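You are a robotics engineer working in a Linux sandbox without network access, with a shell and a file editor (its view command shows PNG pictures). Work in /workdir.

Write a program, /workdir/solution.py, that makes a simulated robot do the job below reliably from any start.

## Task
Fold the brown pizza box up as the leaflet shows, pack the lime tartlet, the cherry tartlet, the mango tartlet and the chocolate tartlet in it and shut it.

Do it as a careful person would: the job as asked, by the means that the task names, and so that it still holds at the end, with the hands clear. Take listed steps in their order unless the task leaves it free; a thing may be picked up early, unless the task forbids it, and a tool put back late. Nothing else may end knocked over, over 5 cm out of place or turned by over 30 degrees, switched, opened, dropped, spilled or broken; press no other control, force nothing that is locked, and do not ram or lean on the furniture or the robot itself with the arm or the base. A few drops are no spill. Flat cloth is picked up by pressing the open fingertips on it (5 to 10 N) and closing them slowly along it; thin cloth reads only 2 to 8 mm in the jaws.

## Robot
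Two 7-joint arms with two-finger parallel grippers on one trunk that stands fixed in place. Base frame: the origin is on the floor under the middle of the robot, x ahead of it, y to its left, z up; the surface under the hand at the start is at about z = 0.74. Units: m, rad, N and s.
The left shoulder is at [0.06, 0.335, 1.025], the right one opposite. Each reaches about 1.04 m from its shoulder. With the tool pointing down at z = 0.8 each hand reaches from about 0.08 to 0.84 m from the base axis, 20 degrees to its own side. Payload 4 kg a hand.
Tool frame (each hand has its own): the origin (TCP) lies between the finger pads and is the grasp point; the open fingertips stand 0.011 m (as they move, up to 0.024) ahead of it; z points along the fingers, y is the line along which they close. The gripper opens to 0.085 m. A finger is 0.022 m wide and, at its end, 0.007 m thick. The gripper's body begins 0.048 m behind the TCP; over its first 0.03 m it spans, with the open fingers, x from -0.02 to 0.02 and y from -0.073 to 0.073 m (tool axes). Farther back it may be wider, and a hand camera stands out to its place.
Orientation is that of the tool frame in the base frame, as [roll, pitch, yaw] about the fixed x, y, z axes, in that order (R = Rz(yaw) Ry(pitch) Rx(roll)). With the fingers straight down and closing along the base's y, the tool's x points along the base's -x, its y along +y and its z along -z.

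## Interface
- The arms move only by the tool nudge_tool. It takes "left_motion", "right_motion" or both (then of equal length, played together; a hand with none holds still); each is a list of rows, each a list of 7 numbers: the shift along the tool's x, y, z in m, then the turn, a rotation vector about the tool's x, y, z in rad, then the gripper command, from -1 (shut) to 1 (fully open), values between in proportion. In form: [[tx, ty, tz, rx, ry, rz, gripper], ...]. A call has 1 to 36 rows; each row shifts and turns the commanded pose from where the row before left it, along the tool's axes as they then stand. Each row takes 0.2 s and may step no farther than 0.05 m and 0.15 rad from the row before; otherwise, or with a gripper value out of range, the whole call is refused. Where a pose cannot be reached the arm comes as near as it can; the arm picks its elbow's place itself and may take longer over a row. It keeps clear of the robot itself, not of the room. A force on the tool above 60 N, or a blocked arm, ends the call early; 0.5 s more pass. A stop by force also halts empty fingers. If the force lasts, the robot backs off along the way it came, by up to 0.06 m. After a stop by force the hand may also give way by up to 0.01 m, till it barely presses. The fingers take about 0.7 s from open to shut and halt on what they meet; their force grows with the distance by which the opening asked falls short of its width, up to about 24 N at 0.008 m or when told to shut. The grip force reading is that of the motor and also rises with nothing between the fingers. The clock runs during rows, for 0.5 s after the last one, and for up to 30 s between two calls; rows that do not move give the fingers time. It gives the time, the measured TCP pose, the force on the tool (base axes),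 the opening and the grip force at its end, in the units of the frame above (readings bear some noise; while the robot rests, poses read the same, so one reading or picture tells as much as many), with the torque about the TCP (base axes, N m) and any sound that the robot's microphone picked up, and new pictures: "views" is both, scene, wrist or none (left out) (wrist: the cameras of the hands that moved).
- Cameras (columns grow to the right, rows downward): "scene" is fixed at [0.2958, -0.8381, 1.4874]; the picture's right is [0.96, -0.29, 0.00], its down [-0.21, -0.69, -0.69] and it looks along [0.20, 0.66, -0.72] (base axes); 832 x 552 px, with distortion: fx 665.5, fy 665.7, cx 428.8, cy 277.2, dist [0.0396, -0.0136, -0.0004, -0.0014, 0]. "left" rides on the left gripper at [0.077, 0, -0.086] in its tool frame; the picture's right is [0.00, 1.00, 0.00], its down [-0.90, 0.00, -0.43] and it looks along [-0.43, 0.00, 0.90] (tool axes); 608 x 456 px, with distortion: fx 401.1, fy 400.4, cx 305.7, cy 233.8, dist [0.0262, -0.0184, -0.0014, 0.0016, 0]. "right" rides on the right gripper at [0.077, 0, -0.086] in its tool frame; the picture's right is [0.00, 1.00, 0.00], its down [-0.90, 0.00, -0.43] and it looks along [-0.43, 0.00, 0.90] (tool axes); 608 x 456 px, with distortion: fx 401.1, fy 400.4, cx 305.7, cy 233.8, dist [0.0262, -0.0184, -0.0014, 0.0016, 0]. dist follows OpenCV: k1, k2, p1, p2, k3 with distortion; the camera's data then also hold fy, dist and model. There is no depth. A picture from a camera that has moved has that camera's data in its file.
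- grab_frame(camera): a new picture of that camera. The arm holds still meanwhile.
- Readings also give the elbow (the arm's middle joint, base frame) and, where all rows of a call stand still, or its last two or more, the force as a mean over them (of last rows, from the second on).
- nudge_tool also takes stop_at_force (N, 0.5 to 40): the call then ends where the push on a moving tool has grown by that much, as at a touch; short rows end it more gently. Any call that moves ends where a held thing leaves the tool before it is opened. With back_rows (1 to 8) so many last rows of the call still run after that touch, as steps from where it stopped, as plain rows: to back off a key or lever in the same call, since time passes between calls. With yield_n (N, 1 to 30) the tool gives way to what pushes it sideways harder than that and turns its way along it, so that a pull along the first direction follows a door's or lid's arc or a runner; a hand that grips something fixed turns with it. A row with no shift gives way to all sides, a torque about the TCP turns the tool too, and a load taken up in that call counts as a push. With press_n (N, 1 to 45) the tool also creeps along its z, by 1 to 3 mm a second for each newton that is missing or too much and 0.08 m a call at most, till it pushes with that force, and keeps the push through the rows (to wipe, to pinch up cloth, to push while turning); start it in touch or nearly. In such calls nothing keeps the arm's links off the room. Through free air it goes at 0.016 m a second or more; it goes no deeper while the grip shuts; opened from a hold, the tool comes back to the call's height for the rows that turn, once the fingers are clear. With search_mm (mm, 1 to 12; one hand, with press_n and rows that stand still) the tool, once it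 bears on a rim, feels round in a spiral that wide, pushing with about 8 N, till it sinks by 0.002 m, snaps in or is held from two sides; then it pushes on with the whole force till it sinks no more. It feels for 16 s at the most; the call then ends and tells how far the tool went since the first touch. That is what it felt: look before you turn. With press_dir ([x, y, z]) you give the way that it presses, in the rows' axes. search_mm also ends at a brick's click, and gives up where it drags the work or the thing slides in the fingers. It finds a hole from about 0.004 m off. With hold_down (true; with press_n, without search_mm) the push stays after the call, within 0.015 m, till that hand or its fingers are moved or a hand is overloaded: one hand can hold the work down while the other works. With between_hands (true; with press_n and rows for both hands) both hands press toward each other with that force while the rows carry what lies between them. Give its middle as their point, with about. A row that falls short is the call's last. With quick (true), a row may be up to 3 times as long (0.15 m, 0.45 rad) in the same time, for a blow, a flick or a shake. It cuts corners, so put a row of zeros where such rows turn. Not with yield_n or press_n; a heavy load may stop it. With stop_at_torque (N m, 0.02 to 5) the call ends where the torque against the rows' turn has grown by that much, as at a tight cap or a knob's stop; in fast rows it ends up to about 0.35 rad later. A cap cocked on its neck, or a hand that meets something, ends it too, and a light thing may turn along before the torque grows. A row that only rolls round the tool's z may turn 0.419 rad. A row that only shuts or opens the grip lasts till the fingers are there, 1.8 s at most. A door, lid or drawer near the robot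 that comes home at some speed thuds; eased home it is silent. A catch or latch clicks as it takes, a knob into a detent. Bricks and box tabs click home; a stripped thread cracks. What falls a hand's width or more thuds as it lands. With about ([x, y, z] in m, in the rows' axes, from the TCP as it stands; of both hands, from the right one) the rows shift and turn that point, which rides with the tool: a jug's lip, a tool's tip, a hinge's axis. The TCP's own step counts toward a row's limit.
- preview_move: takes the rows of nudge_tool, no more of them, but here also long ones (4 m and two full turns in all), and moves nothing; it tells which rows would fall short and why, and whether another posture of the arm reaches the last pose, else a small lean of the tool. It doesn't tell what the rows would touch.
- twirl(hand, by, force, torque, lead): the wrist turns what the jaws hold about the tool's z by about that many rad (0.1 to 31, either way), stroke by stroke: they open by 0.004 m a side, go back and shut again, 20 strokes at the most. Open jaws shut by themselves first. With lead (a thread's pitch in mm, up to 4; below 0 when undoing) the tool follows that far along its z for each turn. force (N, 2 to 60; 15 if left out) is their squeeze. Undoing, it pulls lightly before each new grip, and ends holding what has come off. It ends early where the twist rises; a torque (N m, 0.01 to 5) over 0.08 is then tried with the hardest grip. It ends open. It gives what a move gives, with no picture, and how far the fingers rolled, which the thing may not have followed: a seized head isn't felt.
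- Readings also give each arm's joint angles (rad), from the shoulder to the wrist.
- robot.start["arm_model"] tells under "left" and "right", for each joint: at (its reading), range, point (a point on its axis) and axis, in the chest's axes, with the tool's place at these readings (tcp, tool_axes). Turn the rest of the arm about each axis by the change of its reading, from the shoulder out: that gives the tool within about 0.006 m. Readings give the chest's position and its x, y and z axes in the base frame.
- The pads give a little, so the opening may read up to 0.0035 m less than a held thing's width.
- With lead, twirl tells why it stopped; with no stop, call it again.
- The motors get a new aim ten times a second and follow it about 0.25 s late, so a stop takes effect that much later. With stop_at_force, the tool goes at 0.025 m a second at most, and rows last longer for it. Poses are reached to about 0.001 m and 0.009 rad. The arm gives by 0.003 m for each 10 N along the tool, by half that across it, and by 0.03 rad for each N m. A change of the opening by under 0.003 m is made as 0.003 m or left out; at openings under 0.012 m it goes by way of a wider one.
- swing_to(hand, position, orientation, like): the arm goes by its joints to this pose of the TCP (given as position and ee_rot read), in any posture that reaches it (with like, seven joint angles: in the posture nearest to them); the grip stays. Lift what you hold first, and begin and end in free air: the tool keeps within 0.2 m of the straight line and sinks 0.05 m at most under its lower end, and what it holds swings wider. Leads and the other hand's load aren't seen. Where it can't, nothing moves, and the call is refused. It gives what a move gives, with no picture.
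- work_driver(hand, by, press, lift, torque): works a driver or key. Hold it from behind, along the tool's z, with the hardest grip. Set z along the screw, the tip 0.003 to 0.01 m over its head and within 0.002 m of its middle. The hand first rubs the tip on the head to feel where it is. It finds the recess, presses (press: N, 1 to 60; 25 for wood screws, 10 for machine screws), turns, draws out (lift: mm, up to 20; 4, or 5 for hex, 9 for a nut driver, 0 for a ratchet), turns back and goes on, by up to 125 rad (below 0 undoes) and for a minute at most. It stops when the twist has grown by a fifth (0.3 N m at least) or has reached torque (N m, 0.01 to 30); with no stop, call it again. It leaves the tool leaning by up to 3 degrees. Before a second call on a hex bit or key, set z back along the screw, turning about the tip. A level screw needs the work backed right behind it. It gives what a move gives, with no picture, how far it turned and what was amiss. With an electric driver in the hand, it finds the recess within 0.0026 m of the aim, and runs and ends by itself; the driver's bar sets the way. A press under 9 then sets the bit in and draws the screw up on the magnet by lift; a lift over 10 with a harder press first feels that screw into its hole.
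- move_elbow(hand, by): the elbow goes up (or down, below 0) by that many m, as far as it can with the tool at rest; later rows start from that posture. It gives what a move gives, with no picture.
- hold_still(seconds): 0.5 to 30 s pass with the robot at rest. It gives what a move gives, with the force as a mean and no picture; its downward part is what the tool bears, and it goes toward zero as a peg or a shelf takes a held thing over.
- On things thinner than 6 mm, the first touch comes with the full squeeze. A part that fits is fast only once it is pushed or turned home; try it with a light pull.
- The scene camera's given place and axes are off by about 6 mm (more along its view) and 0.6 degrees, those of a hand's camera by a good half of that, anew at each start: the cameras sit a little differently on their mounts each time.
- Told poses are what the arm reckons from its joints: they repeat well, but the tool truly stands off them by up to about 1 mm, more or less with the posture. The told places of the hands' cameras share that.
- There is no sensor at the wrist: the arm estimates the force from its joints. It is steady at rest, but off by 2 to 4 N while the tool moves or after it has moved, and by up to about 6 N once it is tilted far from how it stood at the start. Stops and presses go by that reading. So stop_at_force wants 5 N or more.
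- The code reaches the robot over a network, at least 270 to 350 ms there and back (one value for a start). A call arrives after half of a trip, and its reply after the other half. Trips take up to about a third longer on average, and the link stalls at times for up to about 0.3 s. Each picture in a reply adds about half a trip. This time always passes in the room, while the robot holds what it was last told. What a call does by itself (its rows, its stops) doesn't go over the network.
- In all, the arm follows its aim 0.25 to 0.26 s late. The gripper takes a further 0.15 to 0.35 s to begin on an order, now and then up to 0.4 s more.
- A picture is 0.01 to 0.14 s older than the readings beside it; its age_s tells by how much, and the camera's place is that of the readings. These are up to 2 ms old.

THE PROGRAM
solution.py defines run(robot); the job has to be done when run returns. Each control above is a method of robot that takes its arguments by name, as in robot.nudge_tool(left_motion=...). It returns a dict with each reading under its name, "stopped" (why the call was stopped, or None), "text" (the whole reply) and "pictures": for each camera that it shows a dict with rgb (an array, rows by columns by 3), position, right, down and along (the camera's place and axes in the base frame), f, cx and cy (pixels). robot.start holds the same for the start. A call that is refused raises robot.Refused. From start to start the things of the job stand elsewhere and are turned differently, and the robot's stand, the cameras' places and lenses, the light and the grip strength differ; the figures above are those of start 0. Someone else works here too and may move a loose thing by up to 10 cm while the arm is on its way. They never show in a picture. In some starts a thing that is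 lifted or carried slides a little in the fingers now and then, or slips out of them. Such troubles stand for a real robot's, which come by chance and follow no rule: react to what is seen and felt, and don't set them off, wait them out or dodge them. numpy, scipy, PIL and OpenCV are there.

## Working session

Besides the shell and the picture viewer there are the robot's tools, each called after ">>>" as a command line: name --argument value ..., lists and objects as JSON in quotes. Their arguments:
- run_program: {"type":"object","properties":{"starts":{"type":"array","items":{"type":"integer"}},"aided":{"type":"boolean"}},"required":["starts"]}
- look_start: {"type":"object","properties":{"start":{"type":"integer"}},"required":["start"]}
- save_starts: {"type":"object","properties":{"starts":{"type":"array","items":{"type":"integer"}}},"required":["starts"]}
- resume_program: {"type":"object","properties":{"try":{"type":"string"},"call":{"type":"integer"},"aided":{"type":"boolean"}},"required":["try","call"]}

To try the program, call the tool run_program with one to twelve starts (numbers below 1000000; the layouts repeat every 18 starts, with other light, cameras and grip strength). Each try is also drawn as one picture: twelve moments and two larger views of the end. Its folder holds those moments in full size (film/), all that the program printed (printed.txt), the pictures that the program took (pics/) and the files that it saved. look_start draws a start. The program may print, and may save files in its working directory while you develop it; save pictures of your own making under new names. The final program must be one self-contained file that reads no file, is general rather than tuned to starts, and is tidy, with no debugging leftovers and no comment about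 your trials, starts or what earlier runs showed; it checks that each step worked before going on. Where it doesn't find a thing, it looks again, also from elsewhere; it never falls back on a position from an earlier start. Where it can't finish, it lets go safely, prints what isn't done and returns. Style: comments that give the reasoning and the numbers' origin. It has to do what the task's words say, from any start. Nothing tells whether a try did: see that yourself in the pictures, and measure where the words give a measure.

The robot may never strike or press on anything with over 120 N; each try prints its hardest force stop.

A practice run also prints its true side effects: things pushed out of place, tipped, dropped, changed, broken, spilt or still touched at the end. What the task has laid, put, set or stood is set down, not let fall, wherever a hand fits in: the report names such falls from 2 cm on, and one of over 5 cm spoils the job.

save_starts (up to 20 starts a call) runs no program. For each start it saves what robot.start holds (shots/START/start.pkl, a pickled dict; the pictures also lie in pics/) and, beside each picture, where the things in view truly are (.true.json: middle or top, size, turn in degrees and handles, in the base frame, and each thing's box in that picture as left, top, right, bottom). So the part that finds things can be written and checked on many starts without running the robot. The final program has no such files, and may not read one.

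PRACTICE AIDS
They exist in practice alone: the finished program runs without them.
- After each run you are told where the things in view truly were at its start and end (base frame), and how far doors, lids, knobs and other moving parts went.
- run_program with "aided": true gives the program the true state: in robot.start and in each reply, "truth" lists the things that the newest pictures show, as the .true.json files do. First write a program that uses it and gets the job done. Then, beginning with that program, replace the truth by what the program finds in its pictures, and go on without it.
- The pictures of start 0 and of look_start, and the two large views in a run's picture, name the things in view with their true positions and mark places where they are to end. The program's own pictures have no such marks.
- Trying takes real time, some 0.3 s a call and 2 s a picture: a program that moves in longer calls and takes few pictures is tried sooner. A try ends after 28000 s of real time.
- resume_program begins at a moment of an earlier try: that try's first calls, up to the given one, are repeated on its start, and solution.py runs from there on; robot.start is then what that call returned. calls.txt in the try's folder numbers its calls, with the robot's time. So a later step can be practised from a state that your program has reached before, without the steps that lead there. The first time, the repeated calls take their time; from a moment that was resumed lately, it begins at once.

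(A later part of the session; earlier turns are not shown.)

```bash
cd /workdir; cat src/p3.py src/p4.py src/p5.py
```

```text
# --------------------------------------------------------------------------- the box

# The box frame has its origin in the middle of the floor, y toward the lid and x away from the robot.
# All sizes were measured on the flat blank, in mm.
CARD = 2.5              # thickness
MID = 1.3               # height of the creases' axes


def mirrored(half):
    return half + [(-x, y) for x, y in reversed(half)]


# name: (parent, a point of the crease, direction from the crease to the free edge, outline on the flat blank)
PANELS = {
    'floor': (None, (0, 0), Y, mirrored([(91.4, -96.6), (91.4, 96.8)])),
    'front': ('floor', (0, -96.6), -Y, mirrored([(93, -96.6), (93, -139.5)])),
    'top': ('front', (0, -139.5), -Y, mirrored([(89, -139.5), (89, -146.4)])),
    'inner': ('top', (0, -146.4), -Y, mirrored([(88.5, -146.4), (85.7, -188), (68, -188), (66, -191),
                                                (35, -191), (33, -188)])),
    'back': ('floor', (0, 96.8), Y, mirrored([(91.4, 96.8), (91.4, 139.8)])),
    'lid': ('back', (0, 139.8), Y, mirrored([(88, 139.8), (88, 322.7)])),
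    'flap': ('lid', (0, 322.7), Y, mirrored([(82.5, 322.7), (71, 357.7)])),
}
SIDES = {-1: 'near', 1: 'far'}
for sign, word in SIDES.items():
    for name, parent, crease, out, outline in (
            ('side', 'floor', (91.4, 0), sign * X, [(91.4, -93.3), (134.7, -93.3), (134.7, 93.3), (91.4, 93.3)]),
            ('front ear', word + ' side', (0, -93.3), -Y,
             [(94.5, -93.3), (132.7, -93.3), (132.7, -131), (122.5, -150), (94.5, -150)]),
            ('back ear', word + ' side', (0, 93.3), Y,
             [(94.5, 93.3), (132.7, 93.3), (132.7, 123.5), (123.5, 143.3), (94.5, 143.3)]),
            ('wing', 'lid', (87, 0), sign * X,
             [(87, 144), (100, 150), (114, 165), (122.5, 184), (122.5, 302.5), (87, 315.5)])):
        PANELS[word + ' ' + name] = (parent, (sign * crease[0], crease[1]), out, [(sign * x, y) for x, y in outline])


class Box:
    """Where the box lies (a Frame) and how far each crease is folded (degrees)."""

    def __init__(self, frame, folds=None):
        self.frame, self.folds = frame, dict(folds or dict.fromkeys(PANELS, 0.0))

    def values(self, names):
        return np.r_[self.frame.pose, [self.folds[name] for name in names]]

    def with_values(self, names, values):
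        return Box(Frame(*values[:3], self.frame.hand), {**self.folds, **dict(zip(names, values[3:]))})

    def corners(self):
        """For each panel its corners in the room: [outer or inner face, corner, xyz]."""
        placed, corners = {None: (self.frame.axes, self.frame.origin)}, []
        for name, (parent, crease, out, outline) in PANELS.items():
            (turn, shift), pivot = placed[parent], vec(*crease, MID)
            fold = turned(vec(out[1], -out[0], 0), self.folds[name])
            turn, shift = placed[name] = turn @ fold, shift + turn @ (pivot - fold @ pivot)
            corners.append(np.array([[(x, y, z) for x, y in outline] for z in (0, CARD)]) @ turn.T + shift)
        return corners


# --------------------------------------------------------------------------- pictures

# What a hand's own shut fingers hide of its picture (px), with a margin for the camera's mounting.
OWN_FINGERS = np.array([(-20, 456), (150, 340), (225, 340), (240, 282), (268, 266), (340, 266), (368, 282),
                        (383, 340), (458, 340), (628, 456)])


class Picture:
    """A picture with its camera, sorted into card, table and the rest."""

    def __init__(self, data, mount, shut=True):
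        self.data, self.mount = data, mount
        self.rgb = cv2.GaussianBlur(np.asarray(data['rgb'], np.float32), (0, 0), 0.7)
        self.position = in_mm(data['position'])
        self.axes = np.column_stack([data['right'], data['down'], data['along']])
        self.clear = cv2.fillPoly(np.ones(self.rgb.shape[:2], np.uint8), [OWN_FINGERS], int(not shut)) > 0
        # Ratios of colours don't depend on the light's strength, and taking the green table as the zero
        # removes the colour cast. Card is then 0.33 to 0.5 warm; paper and the floor have under half of that.
        red, green, blue = np.moveaxis(np.log(self.rgb + 12), 2, 0)
        self.table = (green - red > 0.08) & (green - blue > 0.02) & self.clear
        self.warmth = red - blue - (np.median((red - blue)[self.table]) if self.table.any() else 0)
        warm = self.warmth[(self.warmth > 0.25) & self.clear]
        self.card = self.warmth > 0.68 * (min(np.median(warm), 0.5) if warm.size else 0.4)

    def project(self, points, mount=None):
        """Pixels of room points. `mount` is the camera's true shift (mm) and turn (mrad) in its told axes."""
        mount = self.mount if mount is None else mount
        seen = ((points - self.position) @ self.axes - mount[:3]) @ cv2.Rodrigues(mount[3:] / 1000)[0]
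        # Far outside the view the lens's polynomial turns back on itself, hence the limits.
        x, y = np.moveaxis(np.clip(seen[..., :2] / np.maximum(seen[..., 2:], 10), -30, 30), -1, 0)
        k1, k2, p1, p2, _ = self.data['dist']
        square = np.minimum(x * x + y * y, 1.2)
        scale = 1 + k1 * square + k2 * square ** 2 + 2 * (p1 * np.clip(y, -1, 1) + p2 * np.clip(x, -1, 1))
        return np.stack([self.data['f'] * (x * scale + p2 * square) + self.data['cx'],
                         self.data['fy'] * (y * scale + p1 * square) + self.data['cy']], -1)

    def at(self, layer, pixels):
        """Values of a layer at a table of pixels; 0 outside the picture."""
        return cv2.remap(layer.astype(np.float32), pixels.astype(np.float32), None, cv2.INTER_LINEAR)

    def silhouette(self, corners):
        mask = np.zeros(self.card.shape, np.uint8)
        pixels = np.rint(self.project(np.concatenate(corners, 1)) * 16).astype(np.int32)
        for panel in np.split(pixels, np.cumsum([panel.shape[1] for panel in corners])[:-1], 1):
            cv2.fillPoly(mask, [panel[0]], 1, shift=4)
            cv2.fillPoly(mask, [panel[1]], 1, shift=4)
        return mask


def overlap(pictures, box):
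    """Pixels of card that the box's silhouette covers, less the other pixels that it covers."""
    corners, score = box.corners(), 0
    for picture in pictures:
        covered = (picture.silhouette(corners) > 0) & picture.clear
        score += 2 * np.count_nonzero(covered & picture.card) - np.count_nonzero(covered)
    return score


def climb(pictures, box, names=(), stride=16):
    """Coarse fit: shifts and turns the box, and folds the named creases, while the overlap grows."""
    values, best = box.values(names), overlap(pictures, box)
    scales = np.r_[1, 1, 0.3, np.ones(len(names))]
    while stride >= 2:
        before = best
        for change in np.vstack([np.diag(scales), -np.diag(scales)]) * stride:
            score = overlap(pictures, box.with_values(names, values + change))
            if score > best:
                values, best = values + change, score
        stride /= 2 if best == before else 1
    return box.with_values(names, values), best


def scan(pictures, box, name):
    """Tries all angles of a crease; the expected one stays unless another is clearly better."""
    tries = [box.with_values([name], np.r_[box.frame.pose, angle]) for angle in range(0, 121, 6)]
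    best = max(tries, key=lambda other: overlap(pictures, other))
    return best if overlap(pictures, best) > overlap(pictures, box) + 150 else box


def rim(box):
    """Points every 7 mm along all panels' edges, [face, point, xyz], and each one's edge and panel."""
    points, along, panels = [], [], []
    for (name, (_, _, _, outline)), corners in zip(PANELS.items(), box.corners()):
        for first in range(len(outline)):
            start, edge = corners[:, first - 1], corners[:, first] - corners[:, first - 1]
            count = int(np.linalg.norm(np.subtract(outline[first], outline[first - 1])) / 7)
            points.append(start[:, None] + edge[:, None] * (np.arange(count)[:, None] + 0.5) / max(count, 1))
            along += [edge[0] / np.linalg.norm(edge[0])] * count
            panels += [name] * count
    return np.concatenate(points, 1), np.array(along), np.array(panels)


def match_edges(picture, box, reach):
    """Looks for the card's edge across the box's silhouette, up to `reach` px to either side.

    Returns the rim points that should be seen, their faces and normals, and where along each normal
    the edge was found (nan for nowhere).
    """
    points, along, _ = rim(box)
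    pixels = picture.project(points)
    normal = (picture.project(points[0] + along) - pixels[0]) @ [[0, 1], [-1, 0]]
    normal /= np.linalg.norm(normal, axis=1, keepdims=True) + 1e-9
    across = lambda middle, steps: middle[:, None] + normal[:, None] * steps[:, None]
    covered = picture.at(picture.silhouette(box.corners()), across(pixels.mean(0), vec(-6, -3.5, 3.5, 6))) > 0.5
    normal[covered[:, 2]] *= -1
    face = (np.sum((pixels[1] - pixels[0]) * normal, 1) > 0).astype(int)
    pixels = pixels[face, np.arange(len(face))]
    steps = np.arange(-reach - 5, reach + 6.0)
    profile = across(pixels, steps)
    index = np.flatnonzero((covered[:, 0] == covered[:, 1]) & (covered[:, 2] == covered[:, 3])
                           & (covered[:, 1] != covered[:, 2]) & (picture.at(picture.clear, profile).min(1) > 0.99))
    found = np.full(len(index), np.nan)
    cards, colours = picture.at(picture.card, profile) > 0.5, picture.at(picture.rgb, profile)
    for row, (card, colour) in enumerate(zip(cards[index], colours[index])):
        ends = [i for i in np.flatnonzero(card[4:-5] & ~card[5:-4]) + 4
                if card[i - 3:i].all() and not card[i + 1:i + 5].any()]
        if ends:
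            # The edge lies where the blend from the card's colour to the background's is half done.
            i = min(ends, key=lambda end: abs(steps[end]))
            blend = colour[i - 2:i + 5] @ vec(1, 0, -1)
            share = np.clip((blend[1:-1] - blend[-1]) / max(blend[0] - blend[-1], 1), 0, 1)
            found[row] = steps[i] - 1.5 + share.sum() + pixels[index[row]] @ normal[index[row]]
    return index, face[index], normal[index], found


def refine(pictures, box, names=(), calibrate=False):
    """Fine fit of the box's place and the named creases to the card's edges, by least squares.

    With `calibrate` the cameras' mounts are fitted too. Returns the box and the share of its
    silhouette that was found within 2 px.
    """
    mounts = list({id(picture.mount): picture.mount for picture in pictures}.values()) if calibrate else []
    count = 3 + len(names)
    values = np.concatenate([box.values(names), *mounts])
    expected = np.r_[values[:count], np.zeros(6 * len(mounts))]
    # How far each value may well be off; the mounts' 3.5 mm and 6 mrad are the task's.
    spread = np.r_[20, 20, 5, np.full(len(names), 10), [3.5, 3.5, 3.5, 6, 6, 6] * len(mounts)]

    def misses(trial):
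        points = rim(box.with_values(names, trial[:count]))[0]
        tried = {id(mount): part for mount, part in zip(mounts, trial[count:].reshape(-1, 6))}
        return np.concatenate([
            np.sum(picture.project(points[face, index], tried.get(id(picture.mount))) * normal, 1) - found
            for picture, (index, face, normal, found) in zip(pictures, matches)])

    for reach in (14, 8, 4, 4):
        matches = [match_edges(picture, box, reach) for picture in pictures]
        miss = misses(values)
        slopes = np.nan_to_num([(misses(values + change) - miss) / 0.05 for change in np.eye(len(values)) * 0.05])
        # Edges that are far off for this round count less: they belong to something else.
        weights = np.nan_to_num(1 / (1 + (miss / (reach / 4)) ** 2))
        values = values - np.linalg.solve((slopes * weights) @ slopes.T + np.diag(spread ** -2.0),
                                          (slopes * weights) @ np.nan_to_num(miss) + (values - expected) / spread ** 2)
        box = box.with_values(names, values[:count])
        for mount, part in zip(mounts, values[count:].reshape(-1, 6)):
            mount[:] = part
    miss = misses(values)
    return box, np.count_nonzero(np.abs(miss) < 2) / max(len(miss), 40)


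def search_blank(pictures):
    """Finds the flat blank anywhere on the table, with its lid to either side."""
    flat = [Box(Frame(x, y, yaw, hand)) for x in range(400, 800, 50) for y in range(-300, 301, 60)
            for yaw in range(-60, 61, 30) for hand in (1, -1)]
    flat.sort(key=lambda box: -overlap(pictures, box))
    starts = [box for hand in (1, -1) for box in [box for box in flat if box.frame.hand == hand][:2]]
    return max((climb(pictures, box) for box in starts), key=lambda result: result[1])[0]


# --------------------------------------------------------------------------- the table and the tartlets

CELL = 2.0              # mm, of the maps seen from above
GRID = np.stack(np.meshgrid(np.arange(200, 960, CELL), np.arange(-660, 660, CELL), [0.0], indexing='ij'), -1)[:, :, 0]
RIM = 19.0              # height of a tartlet's rim; it is 54 mm across there and 30 mm high in all
# The fillings: log of red over green, and log of red over the cream's red.
FILLINGS = {'lime': (-0.1, -0.2), 'mango': (0.23, 0), 'cherry': (1.1, -0.2), 'chocolate': (0.35, -0.95)}


def ring(inner, outer):
    """A filter that gives the mean over a ring (mm)."""
    reach = np.arange(-int(outer / CELL), int(outer / CELL) + 1) * CELL
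    radius = np.hypot(*np.meshgrid(reach, reach))
    mask = (radius >= inner) & (radius <= outer)
    return (mask / mask.sum()).astype(np.float32)


def mean_over(layer, inner, outer):
    return cv2.filter2D(layer.astype(np.float32), -1, ring(inner, outer), borderType=cv2.BORDER_CONSTANT)


def find_tartlets(picture):
    """The tartlets that a picture shows whole, by filling: a white star in a disc with a golden crust."""
    pixels = picture.project(GRID + RIM * Z)
    rgb, warmth = picture.at(picture.rgb, pixels), picture.at(picture.warmth, pixels)
    seen = picture.at(picture.clear, pixels) > 0.99
    pastry = np.clip((warmth - 0.42) / 0.2, 0, 1)
    # Seen at a slant the cream, which stands above the rim, seems to lie farther from the camera.
    star = picture.project(GRID + (RIM + 5) * Z)
    cream = (picture.at(picture.warmth, star) < 0.3) & (picture.at(picture.rgb.min(2), star) > mean_over(rgb[..., 1], 12, 26))
    disc = mean_over(pastry, 21, 26) - mean_over(pastry, 29, 34)
    disc[(mean_over(cream, 0, 6) < 0.7) | (mean_over(warmth > 0.25, 13, 25) < 0.85) | (mean_over(seen, 0, 27) < 0.97)] = 0
    found = {}
    while disc.max() > 0.4:
        distance = np.linalg.norm(GRID - GRID.reshape(-1, 3)[disc.argmax()], axis=2)
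        middle = GRID[(distance < 6) & (disc > 0.8 * disc.max())].mean(0)
        red, green, _ = np.log(np.median(rgb[(distance > 13) & (distance < 19)], 0) + 12)
        colour = vec(red - green, red - np.log(np.percentile(rgb[distance < 12, 0], 80) + 12))
        found.setdefault(min(FILLINGS, key=lambda name: np.linalg.norm(colour - FILLINGS[name])), middle)
        disc[distance < 40] = 0
    return found


class Table:
    """What the pictures show of the table top around the box."""

    def __init__(self, pictures, box, tartlets):
        top, other = np.zeros((2, *GRID.shape[:2]), bool)
        for picture in pictures:
            pixels = picture.project(GRID)
            hidden = cv2.dilate(picture.silhouette(box.corners()), np.ones((9, 9), np.uint8)) > 0
            top |= picture.at(picture.table, pixels) > 0.5
            other |= picture.at(picture.clear & ~hidden, pixels) > 0.99
        # The means bridge the dark joints between the boards.
        top = mean_over(top, 0, 10) > 0.5
        other = mean_over(other & ~top, 0, 6) > 0.9
        for place in tartlets.values():
            distance = np.linalg.norm(GRID - place, axis=2)
            top, other = top | (distance < 45), other & (distance > 55)
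        self.top, x = top, GRID[:, 0, 0]
        # The near edge runs along y, where "other" gives way to table; the leaflet stands beyond the box.
        ahead = np.abs(GRID[0, :, 1]) < 300
        turn = np.cumsum((other[:, ahead].sum(1) - top[:, ahead].sum(1)) * (x < 560))
        self.edge = x[np.flatnonzero(turn == turn.max())[-1]] + CELL / 2
        self.leaflet = GRID[other & (GRID[..., 0] > self.edge + 150)]


# --------------------------------------------------------------------------- paths of a finger on the card

# The shut fingers act as one peg. Its tip reaches 11 mm to the camera's side and the opposite one
# (the narrow sides), and 7 mm, higher up 12.5 mm, to the flat sides. Card yields at about 0.22 N m a
# crease, bends back by 15 degrees without a trace, and keeps 0.6 of a fold that is held for 8 s.
CREASE_MOMENT = 220     # N mm
KEPT = 0.6


class Fold:
    """A flat panel that a narrow side of the peg folds up by its free edge."""

    def __init__(self, crease, out, length, camera, lift):
        self.crease, self.out, self.length = vec(*crease, MID), out, length
        self.camera, self.lift = camera, lift      # lift: the force (N) at the edge that folds the panel

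    def radial(self, angle):
        return cosd(angle) * self.out + sind(angle) * Z

    def normal(self, angle):
        return -sind(angle) * self.out + cosd(angle) * Z

    def angle_at(self, rise):
        return np.degrees(np.arcsin(rise / self.length))

    def way(self, angle, push=None, rows=1, depth=0, lean=0, off=0):
        """The peg, leaning outward, against the panel at that angle, its tip `depth` past the edge."""
        along = -Z * cosd(lean) - self.out * sind(lean)
        edge = self.crease + self.length * self.radial(angle) - MID * self.normal(angle) + off * self.out
        corner = edge + depth * (along if angle + lean < 90 else -self.radial(angle))
        return Way(corner - 11 * self.normal(90 - lean), along, self.camera, 0, push, rows)

    def angle_under(self, tip, lean):
        """The angle of the panel on which the leaning peg's corner rests."""
        arm = tip + 11 * self.normal(90 - lean) - self.crease
        return np.degrees(np.arctan2(arm[2], arm @ self.out) + MID / np.hypot(arm[2], arm @ self.out))


def holding(place, lean, push):
    """Waypoints above the card, and from there down onto it, for the hand that holds the box."""
    along = unit(-Z - lean)
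    axes = tool_axes(along, -X)
    tip = vec(*place, CARD + 11 * abs(axes[2, 0]) + 5 * abs(axes[2, 1]))
    return [Way(vec(*place, 100), along, -X, 0), Way(tip + 8 * Z)], [Way(tip, rows=2), Way(push=push, rows=3)]


def around_ear(across, end, angle):
    """The upright peg on an ear's outer face, 36 mm from its crease and low down, where the side stays upright."""
    radial = cosd(angle) * end * Y - sind(angle) * across * X
    normal = -sind(angle) * end * Y - cosd(angle) * across * X
    peg = vec(11, 9, 0) * np.clip(4 * normal, -1, 1)
    return Way(vec(93 * across, 93.3 * end, 6.5) + 36 * radial - MID * normal - peg, -Z, -X, 0)


def over_front(angle, radius, push=None, rows=2):
    """The peg on the inner wall, `angle` from upright, as that rolls over the standing front wall.

    The two creases of the wall's top share the turn unevenly; `top` is the first one's measured part.
    """
    top = np.interp(angle, [0, 90, 130, 150, 165, 180], [0, 66, 88, 93, 85, 70])
    radial, normal = vec(0, sind(angle), cosd(angle)), vec(0, cosd(angle), -sind(angle))
    touch = vec(0, -96.6, 44.2) + 6.9 * vec(0, sind(top), cosd(top)) + radius * radial - MID * normal
    lean = np.interp(angle, [120, 160], [0, 0.1])
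    push = CREASE_MOMENT / (radius + 3) * normal if push is None else vec(0, *push)
    return Way(touch + vec(0, np.interp(angle, [70, 90], [-11, 11]), -11 * lean), -Z - lean * Y, Y, 0, push, rows)


def lid_axes(slope):
    """Along the lid, and out of its inner face, when it has come that far from lying flat."""
    return vec(0, cosd(slope), sind(slope)), vec(0, -sind(slope), cosd(slope))


def lid_point(back, lid, distance):
    """A point on the lid's middle line and mid thickness, that far from its crease."""
    return vec(0, 96.8, MID) + 43 * lid_axes(back)[0] + distance * lid_axes(back + lid)[0]


def on_lid(back, lid, distance, lean, force=None, drag=0.0, rows=1):
    """The peg, leaning away from the box, with its tip against the lid's outer face."""
    along, inward = lid_axes(back + lid)
    if force is None:
        force = CREASE_MOMENT / (distance + np.interp(back, [80, 90], [30, 0]))
    # As the lid comes over, the touch wanders from the peg's bulge to its tip's far corner.
    peg = np.interp(back + lid + lean - 90, [0, 35, 80, 100], [12.5, 7, 7, -7]) * vec(0, -cosd(lean), sind(lean))
    return Way(lid_point(back, lid, distance) - MID * inward - peg, vec(0, -sind(lean), -cosd(lean)), -X, 0,
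               force * (inward + drag * along), rows)


def on_flap(slope, flap, rest, off=0, rows=2):
    """The peg's narrow side against the flap of the closing lid, 23 mm from its crease."""
    radial, inward = lid_axes(slope + flap)
    touch = lid_point(90, slope - 90, 182.9) + 23 * radial - (MID + off) * inward
    return Way(touch - 11 * lid_axes(20)[0], -lid_axes(20)[1], Y, 0, inward * np.interp(flap, [rest, 100], [0, 6]), rows)
```

```bash
cd /workdir; sed -n 1,330p src/p6.py
```

```text
# --------------------------------------------------------------------------- the job

# Where a finger comes down beside the blank to take hold of an edge (box frame).
BITE_SPOTS = vec((-153, 0, 0), (153, 0, 0), (-141, 243, 0), (141, 243, 0), (0, -209, 0), (0, 376, 0))
# Where the tartlets go: room for the fingers all round, and for the wings and the flap along the walls.
SLOTS = [vec(36, 40, CARD), vec(-36, 40, CARD), vec(36, -34, CARD), vec(-36, -34, CARD)]
# Places of the fingertips (x, y to the hand's own side, z) from which the cameras look outward for tartlets.
LOOKOUTS = [(600, 330, 350), (600, 150, 330), (440, 420, 330), (440, 150, 330)]


class Job:
    """The steps of the job. Each one starts from a fresh look and ends with one that checks it."""

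    def __init__(self, robot):
        self.arms = Arms(robot)
        self.mounts = {hand: np.zeros(6) for hand in HANDS}
        self.box = self.table = None
        self.front = self.rear = None       # the hands on the front wall's side and on the lid's side
        self.tartlets = {}                  # where each was last seen, in the room
        self.extra = dict.fromkeys(PANELS, 0)       # how much farther a crease has to be folded on another try

    # ------------------------------------------------------------------ seeing

    def shoot(self, paths):
        """Moves, comes to rest and takes a picture with each hand that moved."""
        self.arms.move({hand: ways + [Way()] for hand, ways in paths.items()}, step=45, views='wrist')
        pictures = [Picture(self.arms.reply['pictures'][hand], self.mounts[hand], self.arms.gap[hand] < 5)
                    for hand in paths]
        for picture in pictures:
            self.tartlets.update(find_tartlets(picture))
        return pictures

    def headroom(self):
        return max(np.concatenate(self.box.corners(), 1)[..., 2].max() + 40, 110)

    def rise(self, hand):
        """A waypoint straight above the hand that clears the box."""
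        tip, along = self.arms.tip(hand), self.arms.measured(hand)[1][:, 2] @ self.arms.frame.axes
        return Way(self.arms.nearest(hand, vec(*tip[:2], max(tip[2], self.headroom())), along))

    def shoot_box(self):
        """One camera above the tray and one above the lid, each looking toward its end of the box."""
        self.arms.frame = upright = Frame(hand=self.box.frame.hand)
        standing = self.headroom() > 150
        paths = {}
        for hand, end, eye in ((self.front, -1, (0, -20 if standing else 15, 230)),
                               (self.rear, 1, (0, 130, 320) if standing else (0, 185, 230))):
            tip = upright.from_room(self.box.frame.to_room(eye)) + end * 77 * Y
            paths[hand] = [self.rise(hand), Way(self.arms.nearest(hand, tip), -Z, -end * Y, 0)]
        return self.shoot(paths)

    def look(self, **expected):
        """Finds the box anew and measures the named creases, which should stand at about the given angles."""
        expected = {name.replace('_', ' '): angle for name, angle in expected.items()}
        box, names = Box(self.box.frame, {**self.box.folds, **expected}), list(expected)
        self.box = box
        pictures = self.shoot_box()
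        for moved in (False, True):
            if moved:
                # It isn't where it was: fit coarsely, and look again from right above the new place.
                self.box = box = climb(pictures, self.box, stride=32)[0]
                pictures = self.shoot_box()
            for name in names:
                box = scan(pictures, box, name)
            box, share = refine(pictures, box, names)
            if share > 0.7:
                self.box, self.arms.frame = box, box.frame
                return
        raise Trouble('the box does not look as it should')

    def look_out(self, names):
        """Looks around from one place after another until the named tartlets have been seen."""
        self.arms.frame, pictures = ROOM, []
        for name in names:
            self.tartlets.pop(name, None)
        for x, y, z in LOOKOUTS:
            pictures += self.shoot({hand: [self.rise(hand), Way(vec(x, side * y, z), -Z, -side * Y, 0)]
                                    for hand, side in zip(HANDS, (1, -1))})
            if all(name in self.tartlets for name in names):
                return pictures
        pictures += self.shoot_box()
        missing = [name for name in names if name not in self.tartlets]
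        if missing:
            raise Trouble('not in sight: the %s tartlet' % missing[0])
        return pictures

    def survey(self):
        """Finds the blank, the tartlets, the table's edge and the leaflet, and calibrates the hand cameras."""
        self.arms.frame, paths = ROOM, {}
        for hand, side in zip(HANDS, (1, -1)):
            paths[hand] = [Way(vec(420, side * 230, 350), -Z, -X, 0)]
            if np.abs(np.subtract(self.arms.reply[hand + '_joint angles'], POSTURE)).max() > 2:
                self.arms.swing(hand, paths[hand][0].tip)
        first = self.shoot(paths)
        self.box = search_blank(first)
        self.front, self.rear = HANDS[::-1] if self.box.frame.hand > 0 else HANDS
        # Between the two views each hand makes a quarter turn, which tells its camera's offset from the box's.
        second = self.shoot_box()
        for mount in self.mounts.values():
            mount[:] = 0
        self.box, share = refine(first + second, refine(first + second, self.box)[0], calibrate=True)
        if share < 0.85:
            raise Trouble('the blank was not found')
        around = self.look_out([name for name in FILLINGS if name not in self.tartlets])
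        self.table = Table(second + around, self.box, self.tartlets)

    # ------------------------------------------------------------------ handling a tartlet

    def grasp_for(self, name, hand, lean):
        """The fingers' direction and the camera's side for taking a tartlet where it stands (room frame).

        The hand leans toward the robot if it has to reach far, and turns if a finger would have no room.
        """
        place, walls = self.tartlets[name], rim(self.box)[0][0]
        walls = walls[(walls[:, 2] > 6) & (walls[:, 2] < 120), :2]
        others = [spot[:2] for other, spot in self.tartlets.items() if other != name]

        def room(camera):
            fingers = place[:2] + np.outer([-41, 41], np.cross(Z, camera)[:2])
            return min([20, *(np.linalg.norm(fingers - spot, axis=1).min() - 27 for spot in others),
                        np.linalg.norm(fingers[:, None] - walls, axis=2).min(initial=20)])

        side = 1 if hand == 'left' else -1
        camera = max((turned(Z, side * yaw) @ -X for yaw in (0, 30, -30, 60, 90)), key=room)
        while lean < 35 and self.arms.overreach(hand, place + 60 * Z, -Z * cosd(lean) - camera * sind(lean)).any():
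            lean += 5
        return -Z * cosd(lean) - camera * sind(lean), camera

    @staticmethod
    def grip_offset(along):
        """From a tartlet's foot to the fingertips that hold it by the rim, 4 mm clear of the ground."""
        return RIM * Z + along * (RIM - 4 - 11 * np.hypot(*along[:2])) / -along[2]

    def pick(self, name, hand, lean=0):
        """Takes a tartlet by its rim; returns the fingers' direction."""
        arms = self.arms
        arms.frame, other = ROOM, HANDS[hand == 'left']
        arms.move({other: [self.rise(other), Way(vec(430, 430 if other == 'left' else -430, 260), -Z, -X)]}, step=45)
        for _ in range(4):
            place, (along, camera) = self.tartlets[name], self.grasp_for(name, hand, lean)
            offset = self.grip_offset(along)
            ways = [Way(place + offset + 60 * Z, along, camera, 85)]
            if np.linalg.norm(arms.tip(hand) - ways[0].tip) > 40:
                over = arms.nearest(hand, place + offset + self.headroom() * Z, along)
                ways = [self.rise(hand), Way(over, along, camera, 85)] + ways
            # It may have been moved while the hand was on its way, so the last look is from right above it.
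            seen = find_tartlets(self.shoot({hand: ways})[0]).get(name)
            if seen is None:
                arms.move({hand: [self.rise(hand)]})
                self.look_out([name])
                raise Trouble('the %s tartlet was not where it had been' % name)
            if np.linalg.norm(seen - place) < 15:
                break
        arms.move({hand: [Way(seen + offset + 48 * Z, gap=70, rows=3)]})
        arms.move({hand: [Way(seen + offset + self.ground(seen) * Z)]}, stop_at_force=8)
        # Asked for 49 mm the jaws stop at 50 to 52 and press with 3 to 5 N, under the 7 N that leave a dent.
        for _ in range(2):
            try:
                arms.move({hand: [Way(gap=49, rows=5)]})
                break
            except Trouble:
                pass        # the first touch is at times taken for a lost grip
        if arms.opening(hand) < 49.7 and arms.reply[hand + '_grip_force'] < 1.5:
            raise Trouble('the %s tartlet is not in the fingers' % name)
        return along, camera

    def ground(self, place):
        """The height of what lies under a place: card or the table."""
        x, y, _ = self.box.frame.from_room(place)
        flat = self.box.folds['back'] < 10
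        return CARD if abs(x) < 91 and -97 < y < (323 if flat else 97) else 0

    def carry(self, name, hand, grasp, route):
        """Carries the held tartlet's foot along (room place, fingers' direction) pairs and sets it down."""
        arms, (along, camera) = self.arms, grasp
        route = [(vec(*self.tartlets[name][:2], route[0][0][2]), along)] + route
        ways = [Way(place + self.grip_offset(direction), direction, camera, rows=2) for place, direction in route]
        try:
            arms.move({hand: ways[:-1]}, step=25)
            if arms.opening(hand) < 49.5 and arms.reply[hand + '_grip_force'] < 1:
                raise Trouble('the %s tartlet slipped out' % name)
            arms.move({hand: [Way(ways[-1].tip + 6 * Z), Way(ways[-1].tip, rows=3), Way()]}, step=15)
        finally:
            # Also after a stop: a tartlet that is still held is lowered until it stands, never let fall.
            self.let_go(name, hand)

    def let_go(self, name, hand):
        arms = self.arms
        offset = self.grip_offset(arms.measured(hand)[1][:, 2])
        place = (arms.tip(hand) - offset) * vec(1, 1, 0)
        down = place + offset + self.ground(place) * Z
        if arms.opening(hand) > 49.5 and arms.tip(hand)[2] > down[2] + 3:
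            with suppress(Trouble):
                arms.move({hand: [Way(down)]}, stop_at_force=6)
        self.tartlets[name] = place
        arms.move({hand: [Way(gap=63, rows=4), Way(arms.tip(hand) + 10 * Z, rows=2), Way(arms.tip(hand) + 65 * Z)]})

    def carry_height(self, name, places):
        """A tartlet goes just above the table, so that a slip does no harm, unless another is in the way."""
        line = np.vstack([np.linspace(start[:2], end[:2], 30) for start, end in zip(places, places[1:])])
        near = any(np.linalg.norm(line - spot[:2], axis=1).min() < 82
                   for other, spot in self.tartlets.items() if other != name)
        return 38 if near else 10

    def make_room(self, frames, margin):
        """Sets aside any tartlet that the box, going through these places, or the fingers at its edges would hit."""
        outline = np.vstack([rim(Box(frame, self.box.folds))[0][0, ::3, :2] for frame in frames])
        spots = frames[-1].to_room(BITE_SPOTS)[:, :2]

        def clearance(places):
            return np.minimum(KDTree(outline).query(places[..., :2])[0] - 32, KDTree(spots).query(places[..., :2])[0] - 48)

        for name in FILLINGS:
            if clearance(self.tartlets[name]) >= margin:
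                continue
            hand = 'left' if self.tartlets[name][1] > 0 else 'right'
            self.arms.frame = ROOM
            free = GRID[::3, ::3][mean_over(self.table.top, 0, 45)[::3, ::3] > 0.98]
            free = free[(clearance(free) > margin + 15) & (np.abs(free[:, 1]) < 540)]
            for other, place in self.tartlets.items():
                free = free[np.linalg.norm(free - place, axis=1) > (100 if other != name else 0)]
            free = [place for place in free[np.argsort(np.linalg.norm(free - self.tartlets[name], axis=1))]
                    if place[0] > 370 and not self.arms.overreach(hand, place + 60 * Z).any()]
            if not free:
                raise Trouble('no room to set the %s tartlet aside' % name)
            grasp = self.pick(name, hand)
            height = self.carry_height(name, [self.tartlets[name], free[0]])
            self.carry(name, hand, grasp, [(free[0] + height * Z, grasp[0]), (free[0], grasp[0])])
            self.look()

    # ------------------------------------------------------------------ placing the box

    def slide_box(self, lowest, highest):
        """Slides the box square in front of the robot, its floor's middle between these x.

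        Two fingertips press on the card and draw it along. They slip on it as it slips on the table:
        it follows 0.7 of a shift and 0.4 of a turn, so it takes some strokes with a look after each.
        """
        arms, side = self.arms, self.box.frame.hand
        for _ in range(10):
            frame = self.box.frame
            x, y, yaw = frame.pose
            if lowest <= x <= highest and -120 <= side * y <= -60 and abs(yaw) < 1.5:
                return
            inset = min((highest - lowest) / 2, 15)
            goal = Frame(np.clip(x, lowest + inset, highest - inset), side * np.clip(side * y, -105, -75), 0, side)
            self.make_room([Frame(*pose, side) for pose in np.linspace(frame.pose, goal.pose, 9)[1:]], 8)
            if self.box.frame is not frame:
                continue
            arms.frame, middle = ROOM, frame.to_room((0, 100, 0))
            shift = goal.to_room((0, 100, 0)) - middle
            grips = {self.front: frame.to_room((0, -30, CARD)), self.rear: frame.to_room((0, 235, CARD))}
            turns = {hand: np.radians(-yaw) * np.cross(Z, grip - middle) for hand, grip in grips.items()}
            slips = {hand: shift * (1 / 0.7 - 1) + turns[hand] * (1 / 0.4 - 1) for hand in HANDS}
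            part = min(1, 90 / max(np.linalg.norm(slip) for slip in slips.values()))
            down, along_card, up = {}, {}, {}
            for hand in HANDS:
                stroke = part * (shift + turns[hand] + slips[hand])
                start = grips[hand] - part * slips[hand] / 2
                start[0] = max(start[0], self.table.edge + 20)
                along = unit(max((arms.overreach(hand, tip) for tip in (start, start + stroke)), key=np.linalg.norm)
                             - WRIST * Z)
                start[2] += 11 * np.hypot(*along[:2])
                above = arms.nearest(hand, start + 90 * Z, along)
                down[hand] = [Way(above, along, -X, 0), Way(start + 10 * Z), Way(start, rows=2), Way(push=-12 * Z, rows=2)]
                along_card[hand] = [Way(start + stroke, push=6 * unit(stroke) - 12 * Z, rows=14), Way(rows=2)]
                up[hand] = [Way(start + stroke, push=-8 * Z), Way(start + stroke + 6 * Z, rows=2)]
            arms.move(down)
            arms.move({hand: along_card[hand] + up[hand] for hand in HANDS})
            self.look()
        raise Trouble('the box does not slide into place')

    def place_blank(self):
        """Both arms must reach all edges, and a finger needs 30 mm between the far edge and the leaflet."""
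        leaflet, edge = self.table.leaflet, self.table.edge
        beside = np.abs(leaflet[:, 1] * self.box.frame.hand - 10) < 260
        highest = min(562, leaflet[beside, 0].min(initial=1000) - 182)
        lowest = max(edge + 150, min(490, highest - 20))
        if lowest > highest - 10:
            # The table's edge must not lie where a finger feels for the card: let the near edges overhang instead.
            lowest, highest = edge + 101, edge + 111
        self.slide_box(lowest, highest)
        self.make_room([self.box.frame], 4)

    # ------------------------------------------------------------------ folding

    def approach(self, paths):
        """Brings both hands in from their own ends of the box, so that they don't meet on the way."""
        apart = max(0, 230 - (paths[self.rear][0].tip[1] - paths[self.front][0].tip[1])) / 2
        first = {}
        for hand, end in ((self.front, -1), (self.rear, 1)):
            way = paths[hand][0]
            first[hand] = [Way(self.arms.nearest(hand, way.tip + vec(0, end * apart, 20), way.along),
                               way.along, way.camera, way.gap)]
        self.arms.move(first, step=45)
        self.arms.move(paths)

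    def leave(self):
        """Lifts both hands off the box and draws them apart."""
        tips = {hand: self.arms.tip(hand) for hand in HANDS}
        apart = max(0, 230 - (tips[self.rear][1] - tips[self.front][1])) / 2
        paths = {}
        for hand, end in ((self.front, -1), (self.rear, 1)):
            above = self.rise(hand)
            paths[hand] = [Way(tips[hand] + 3 * Z, rows=2), above, Way(above.tip + end * apart * Y)]
        self.arms.move(paths)

    def bite(self, hand, fold, squeeze, rises):
        """Lifts a panel that lies flat on the table, where no finger gets under it.

        The peg presses against the card's edge and takes it up by friction, first a little and then far
        enough for the crease to keep 12 degrees. Each touch also measures where the edge is.
        """
        arms, out = self.arms, fold.out

        def lifting(angle):
            return (-squeeze * np.interp(angle, [15, 35], [1, 0.8]) * fold.radial(angle)
                    + fold.lift * min(1, 0.13 + 0.095 * angle) * fold.normal(angle))

        for rise in rises:
            # A light push on the table keeps the tip as low as it can be.
            arms.move({hand: [fold.way(0, -4 * Z, 2, off=3), Way(rows=2), fold.way(0, -4 * Z),
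                              Way(push=-squeeze * out - 3 * Z, rows=3), Way(rows=2)]})
            miss = (arms.tip(hand) - fold.way(0).tip) @ out
            if abs(miss) > 6 or arms.force(hand) @ out > -0.35 * squeeze:
                raise Trouble('the edge is not where it was seen')
            arms.frame = arms.frame.shifted(miss * out)
            angles = fold.angle_at(np.r_[0, 0, np.arange(1, min(rise, 6)), np.arange(6, rise, 2), rise])
            arms.move({hand: [fold.way(0, -squeeze * out - 3 * Z, 2)] + [fold.way(a, lifting(a)) for a in angles]})
```

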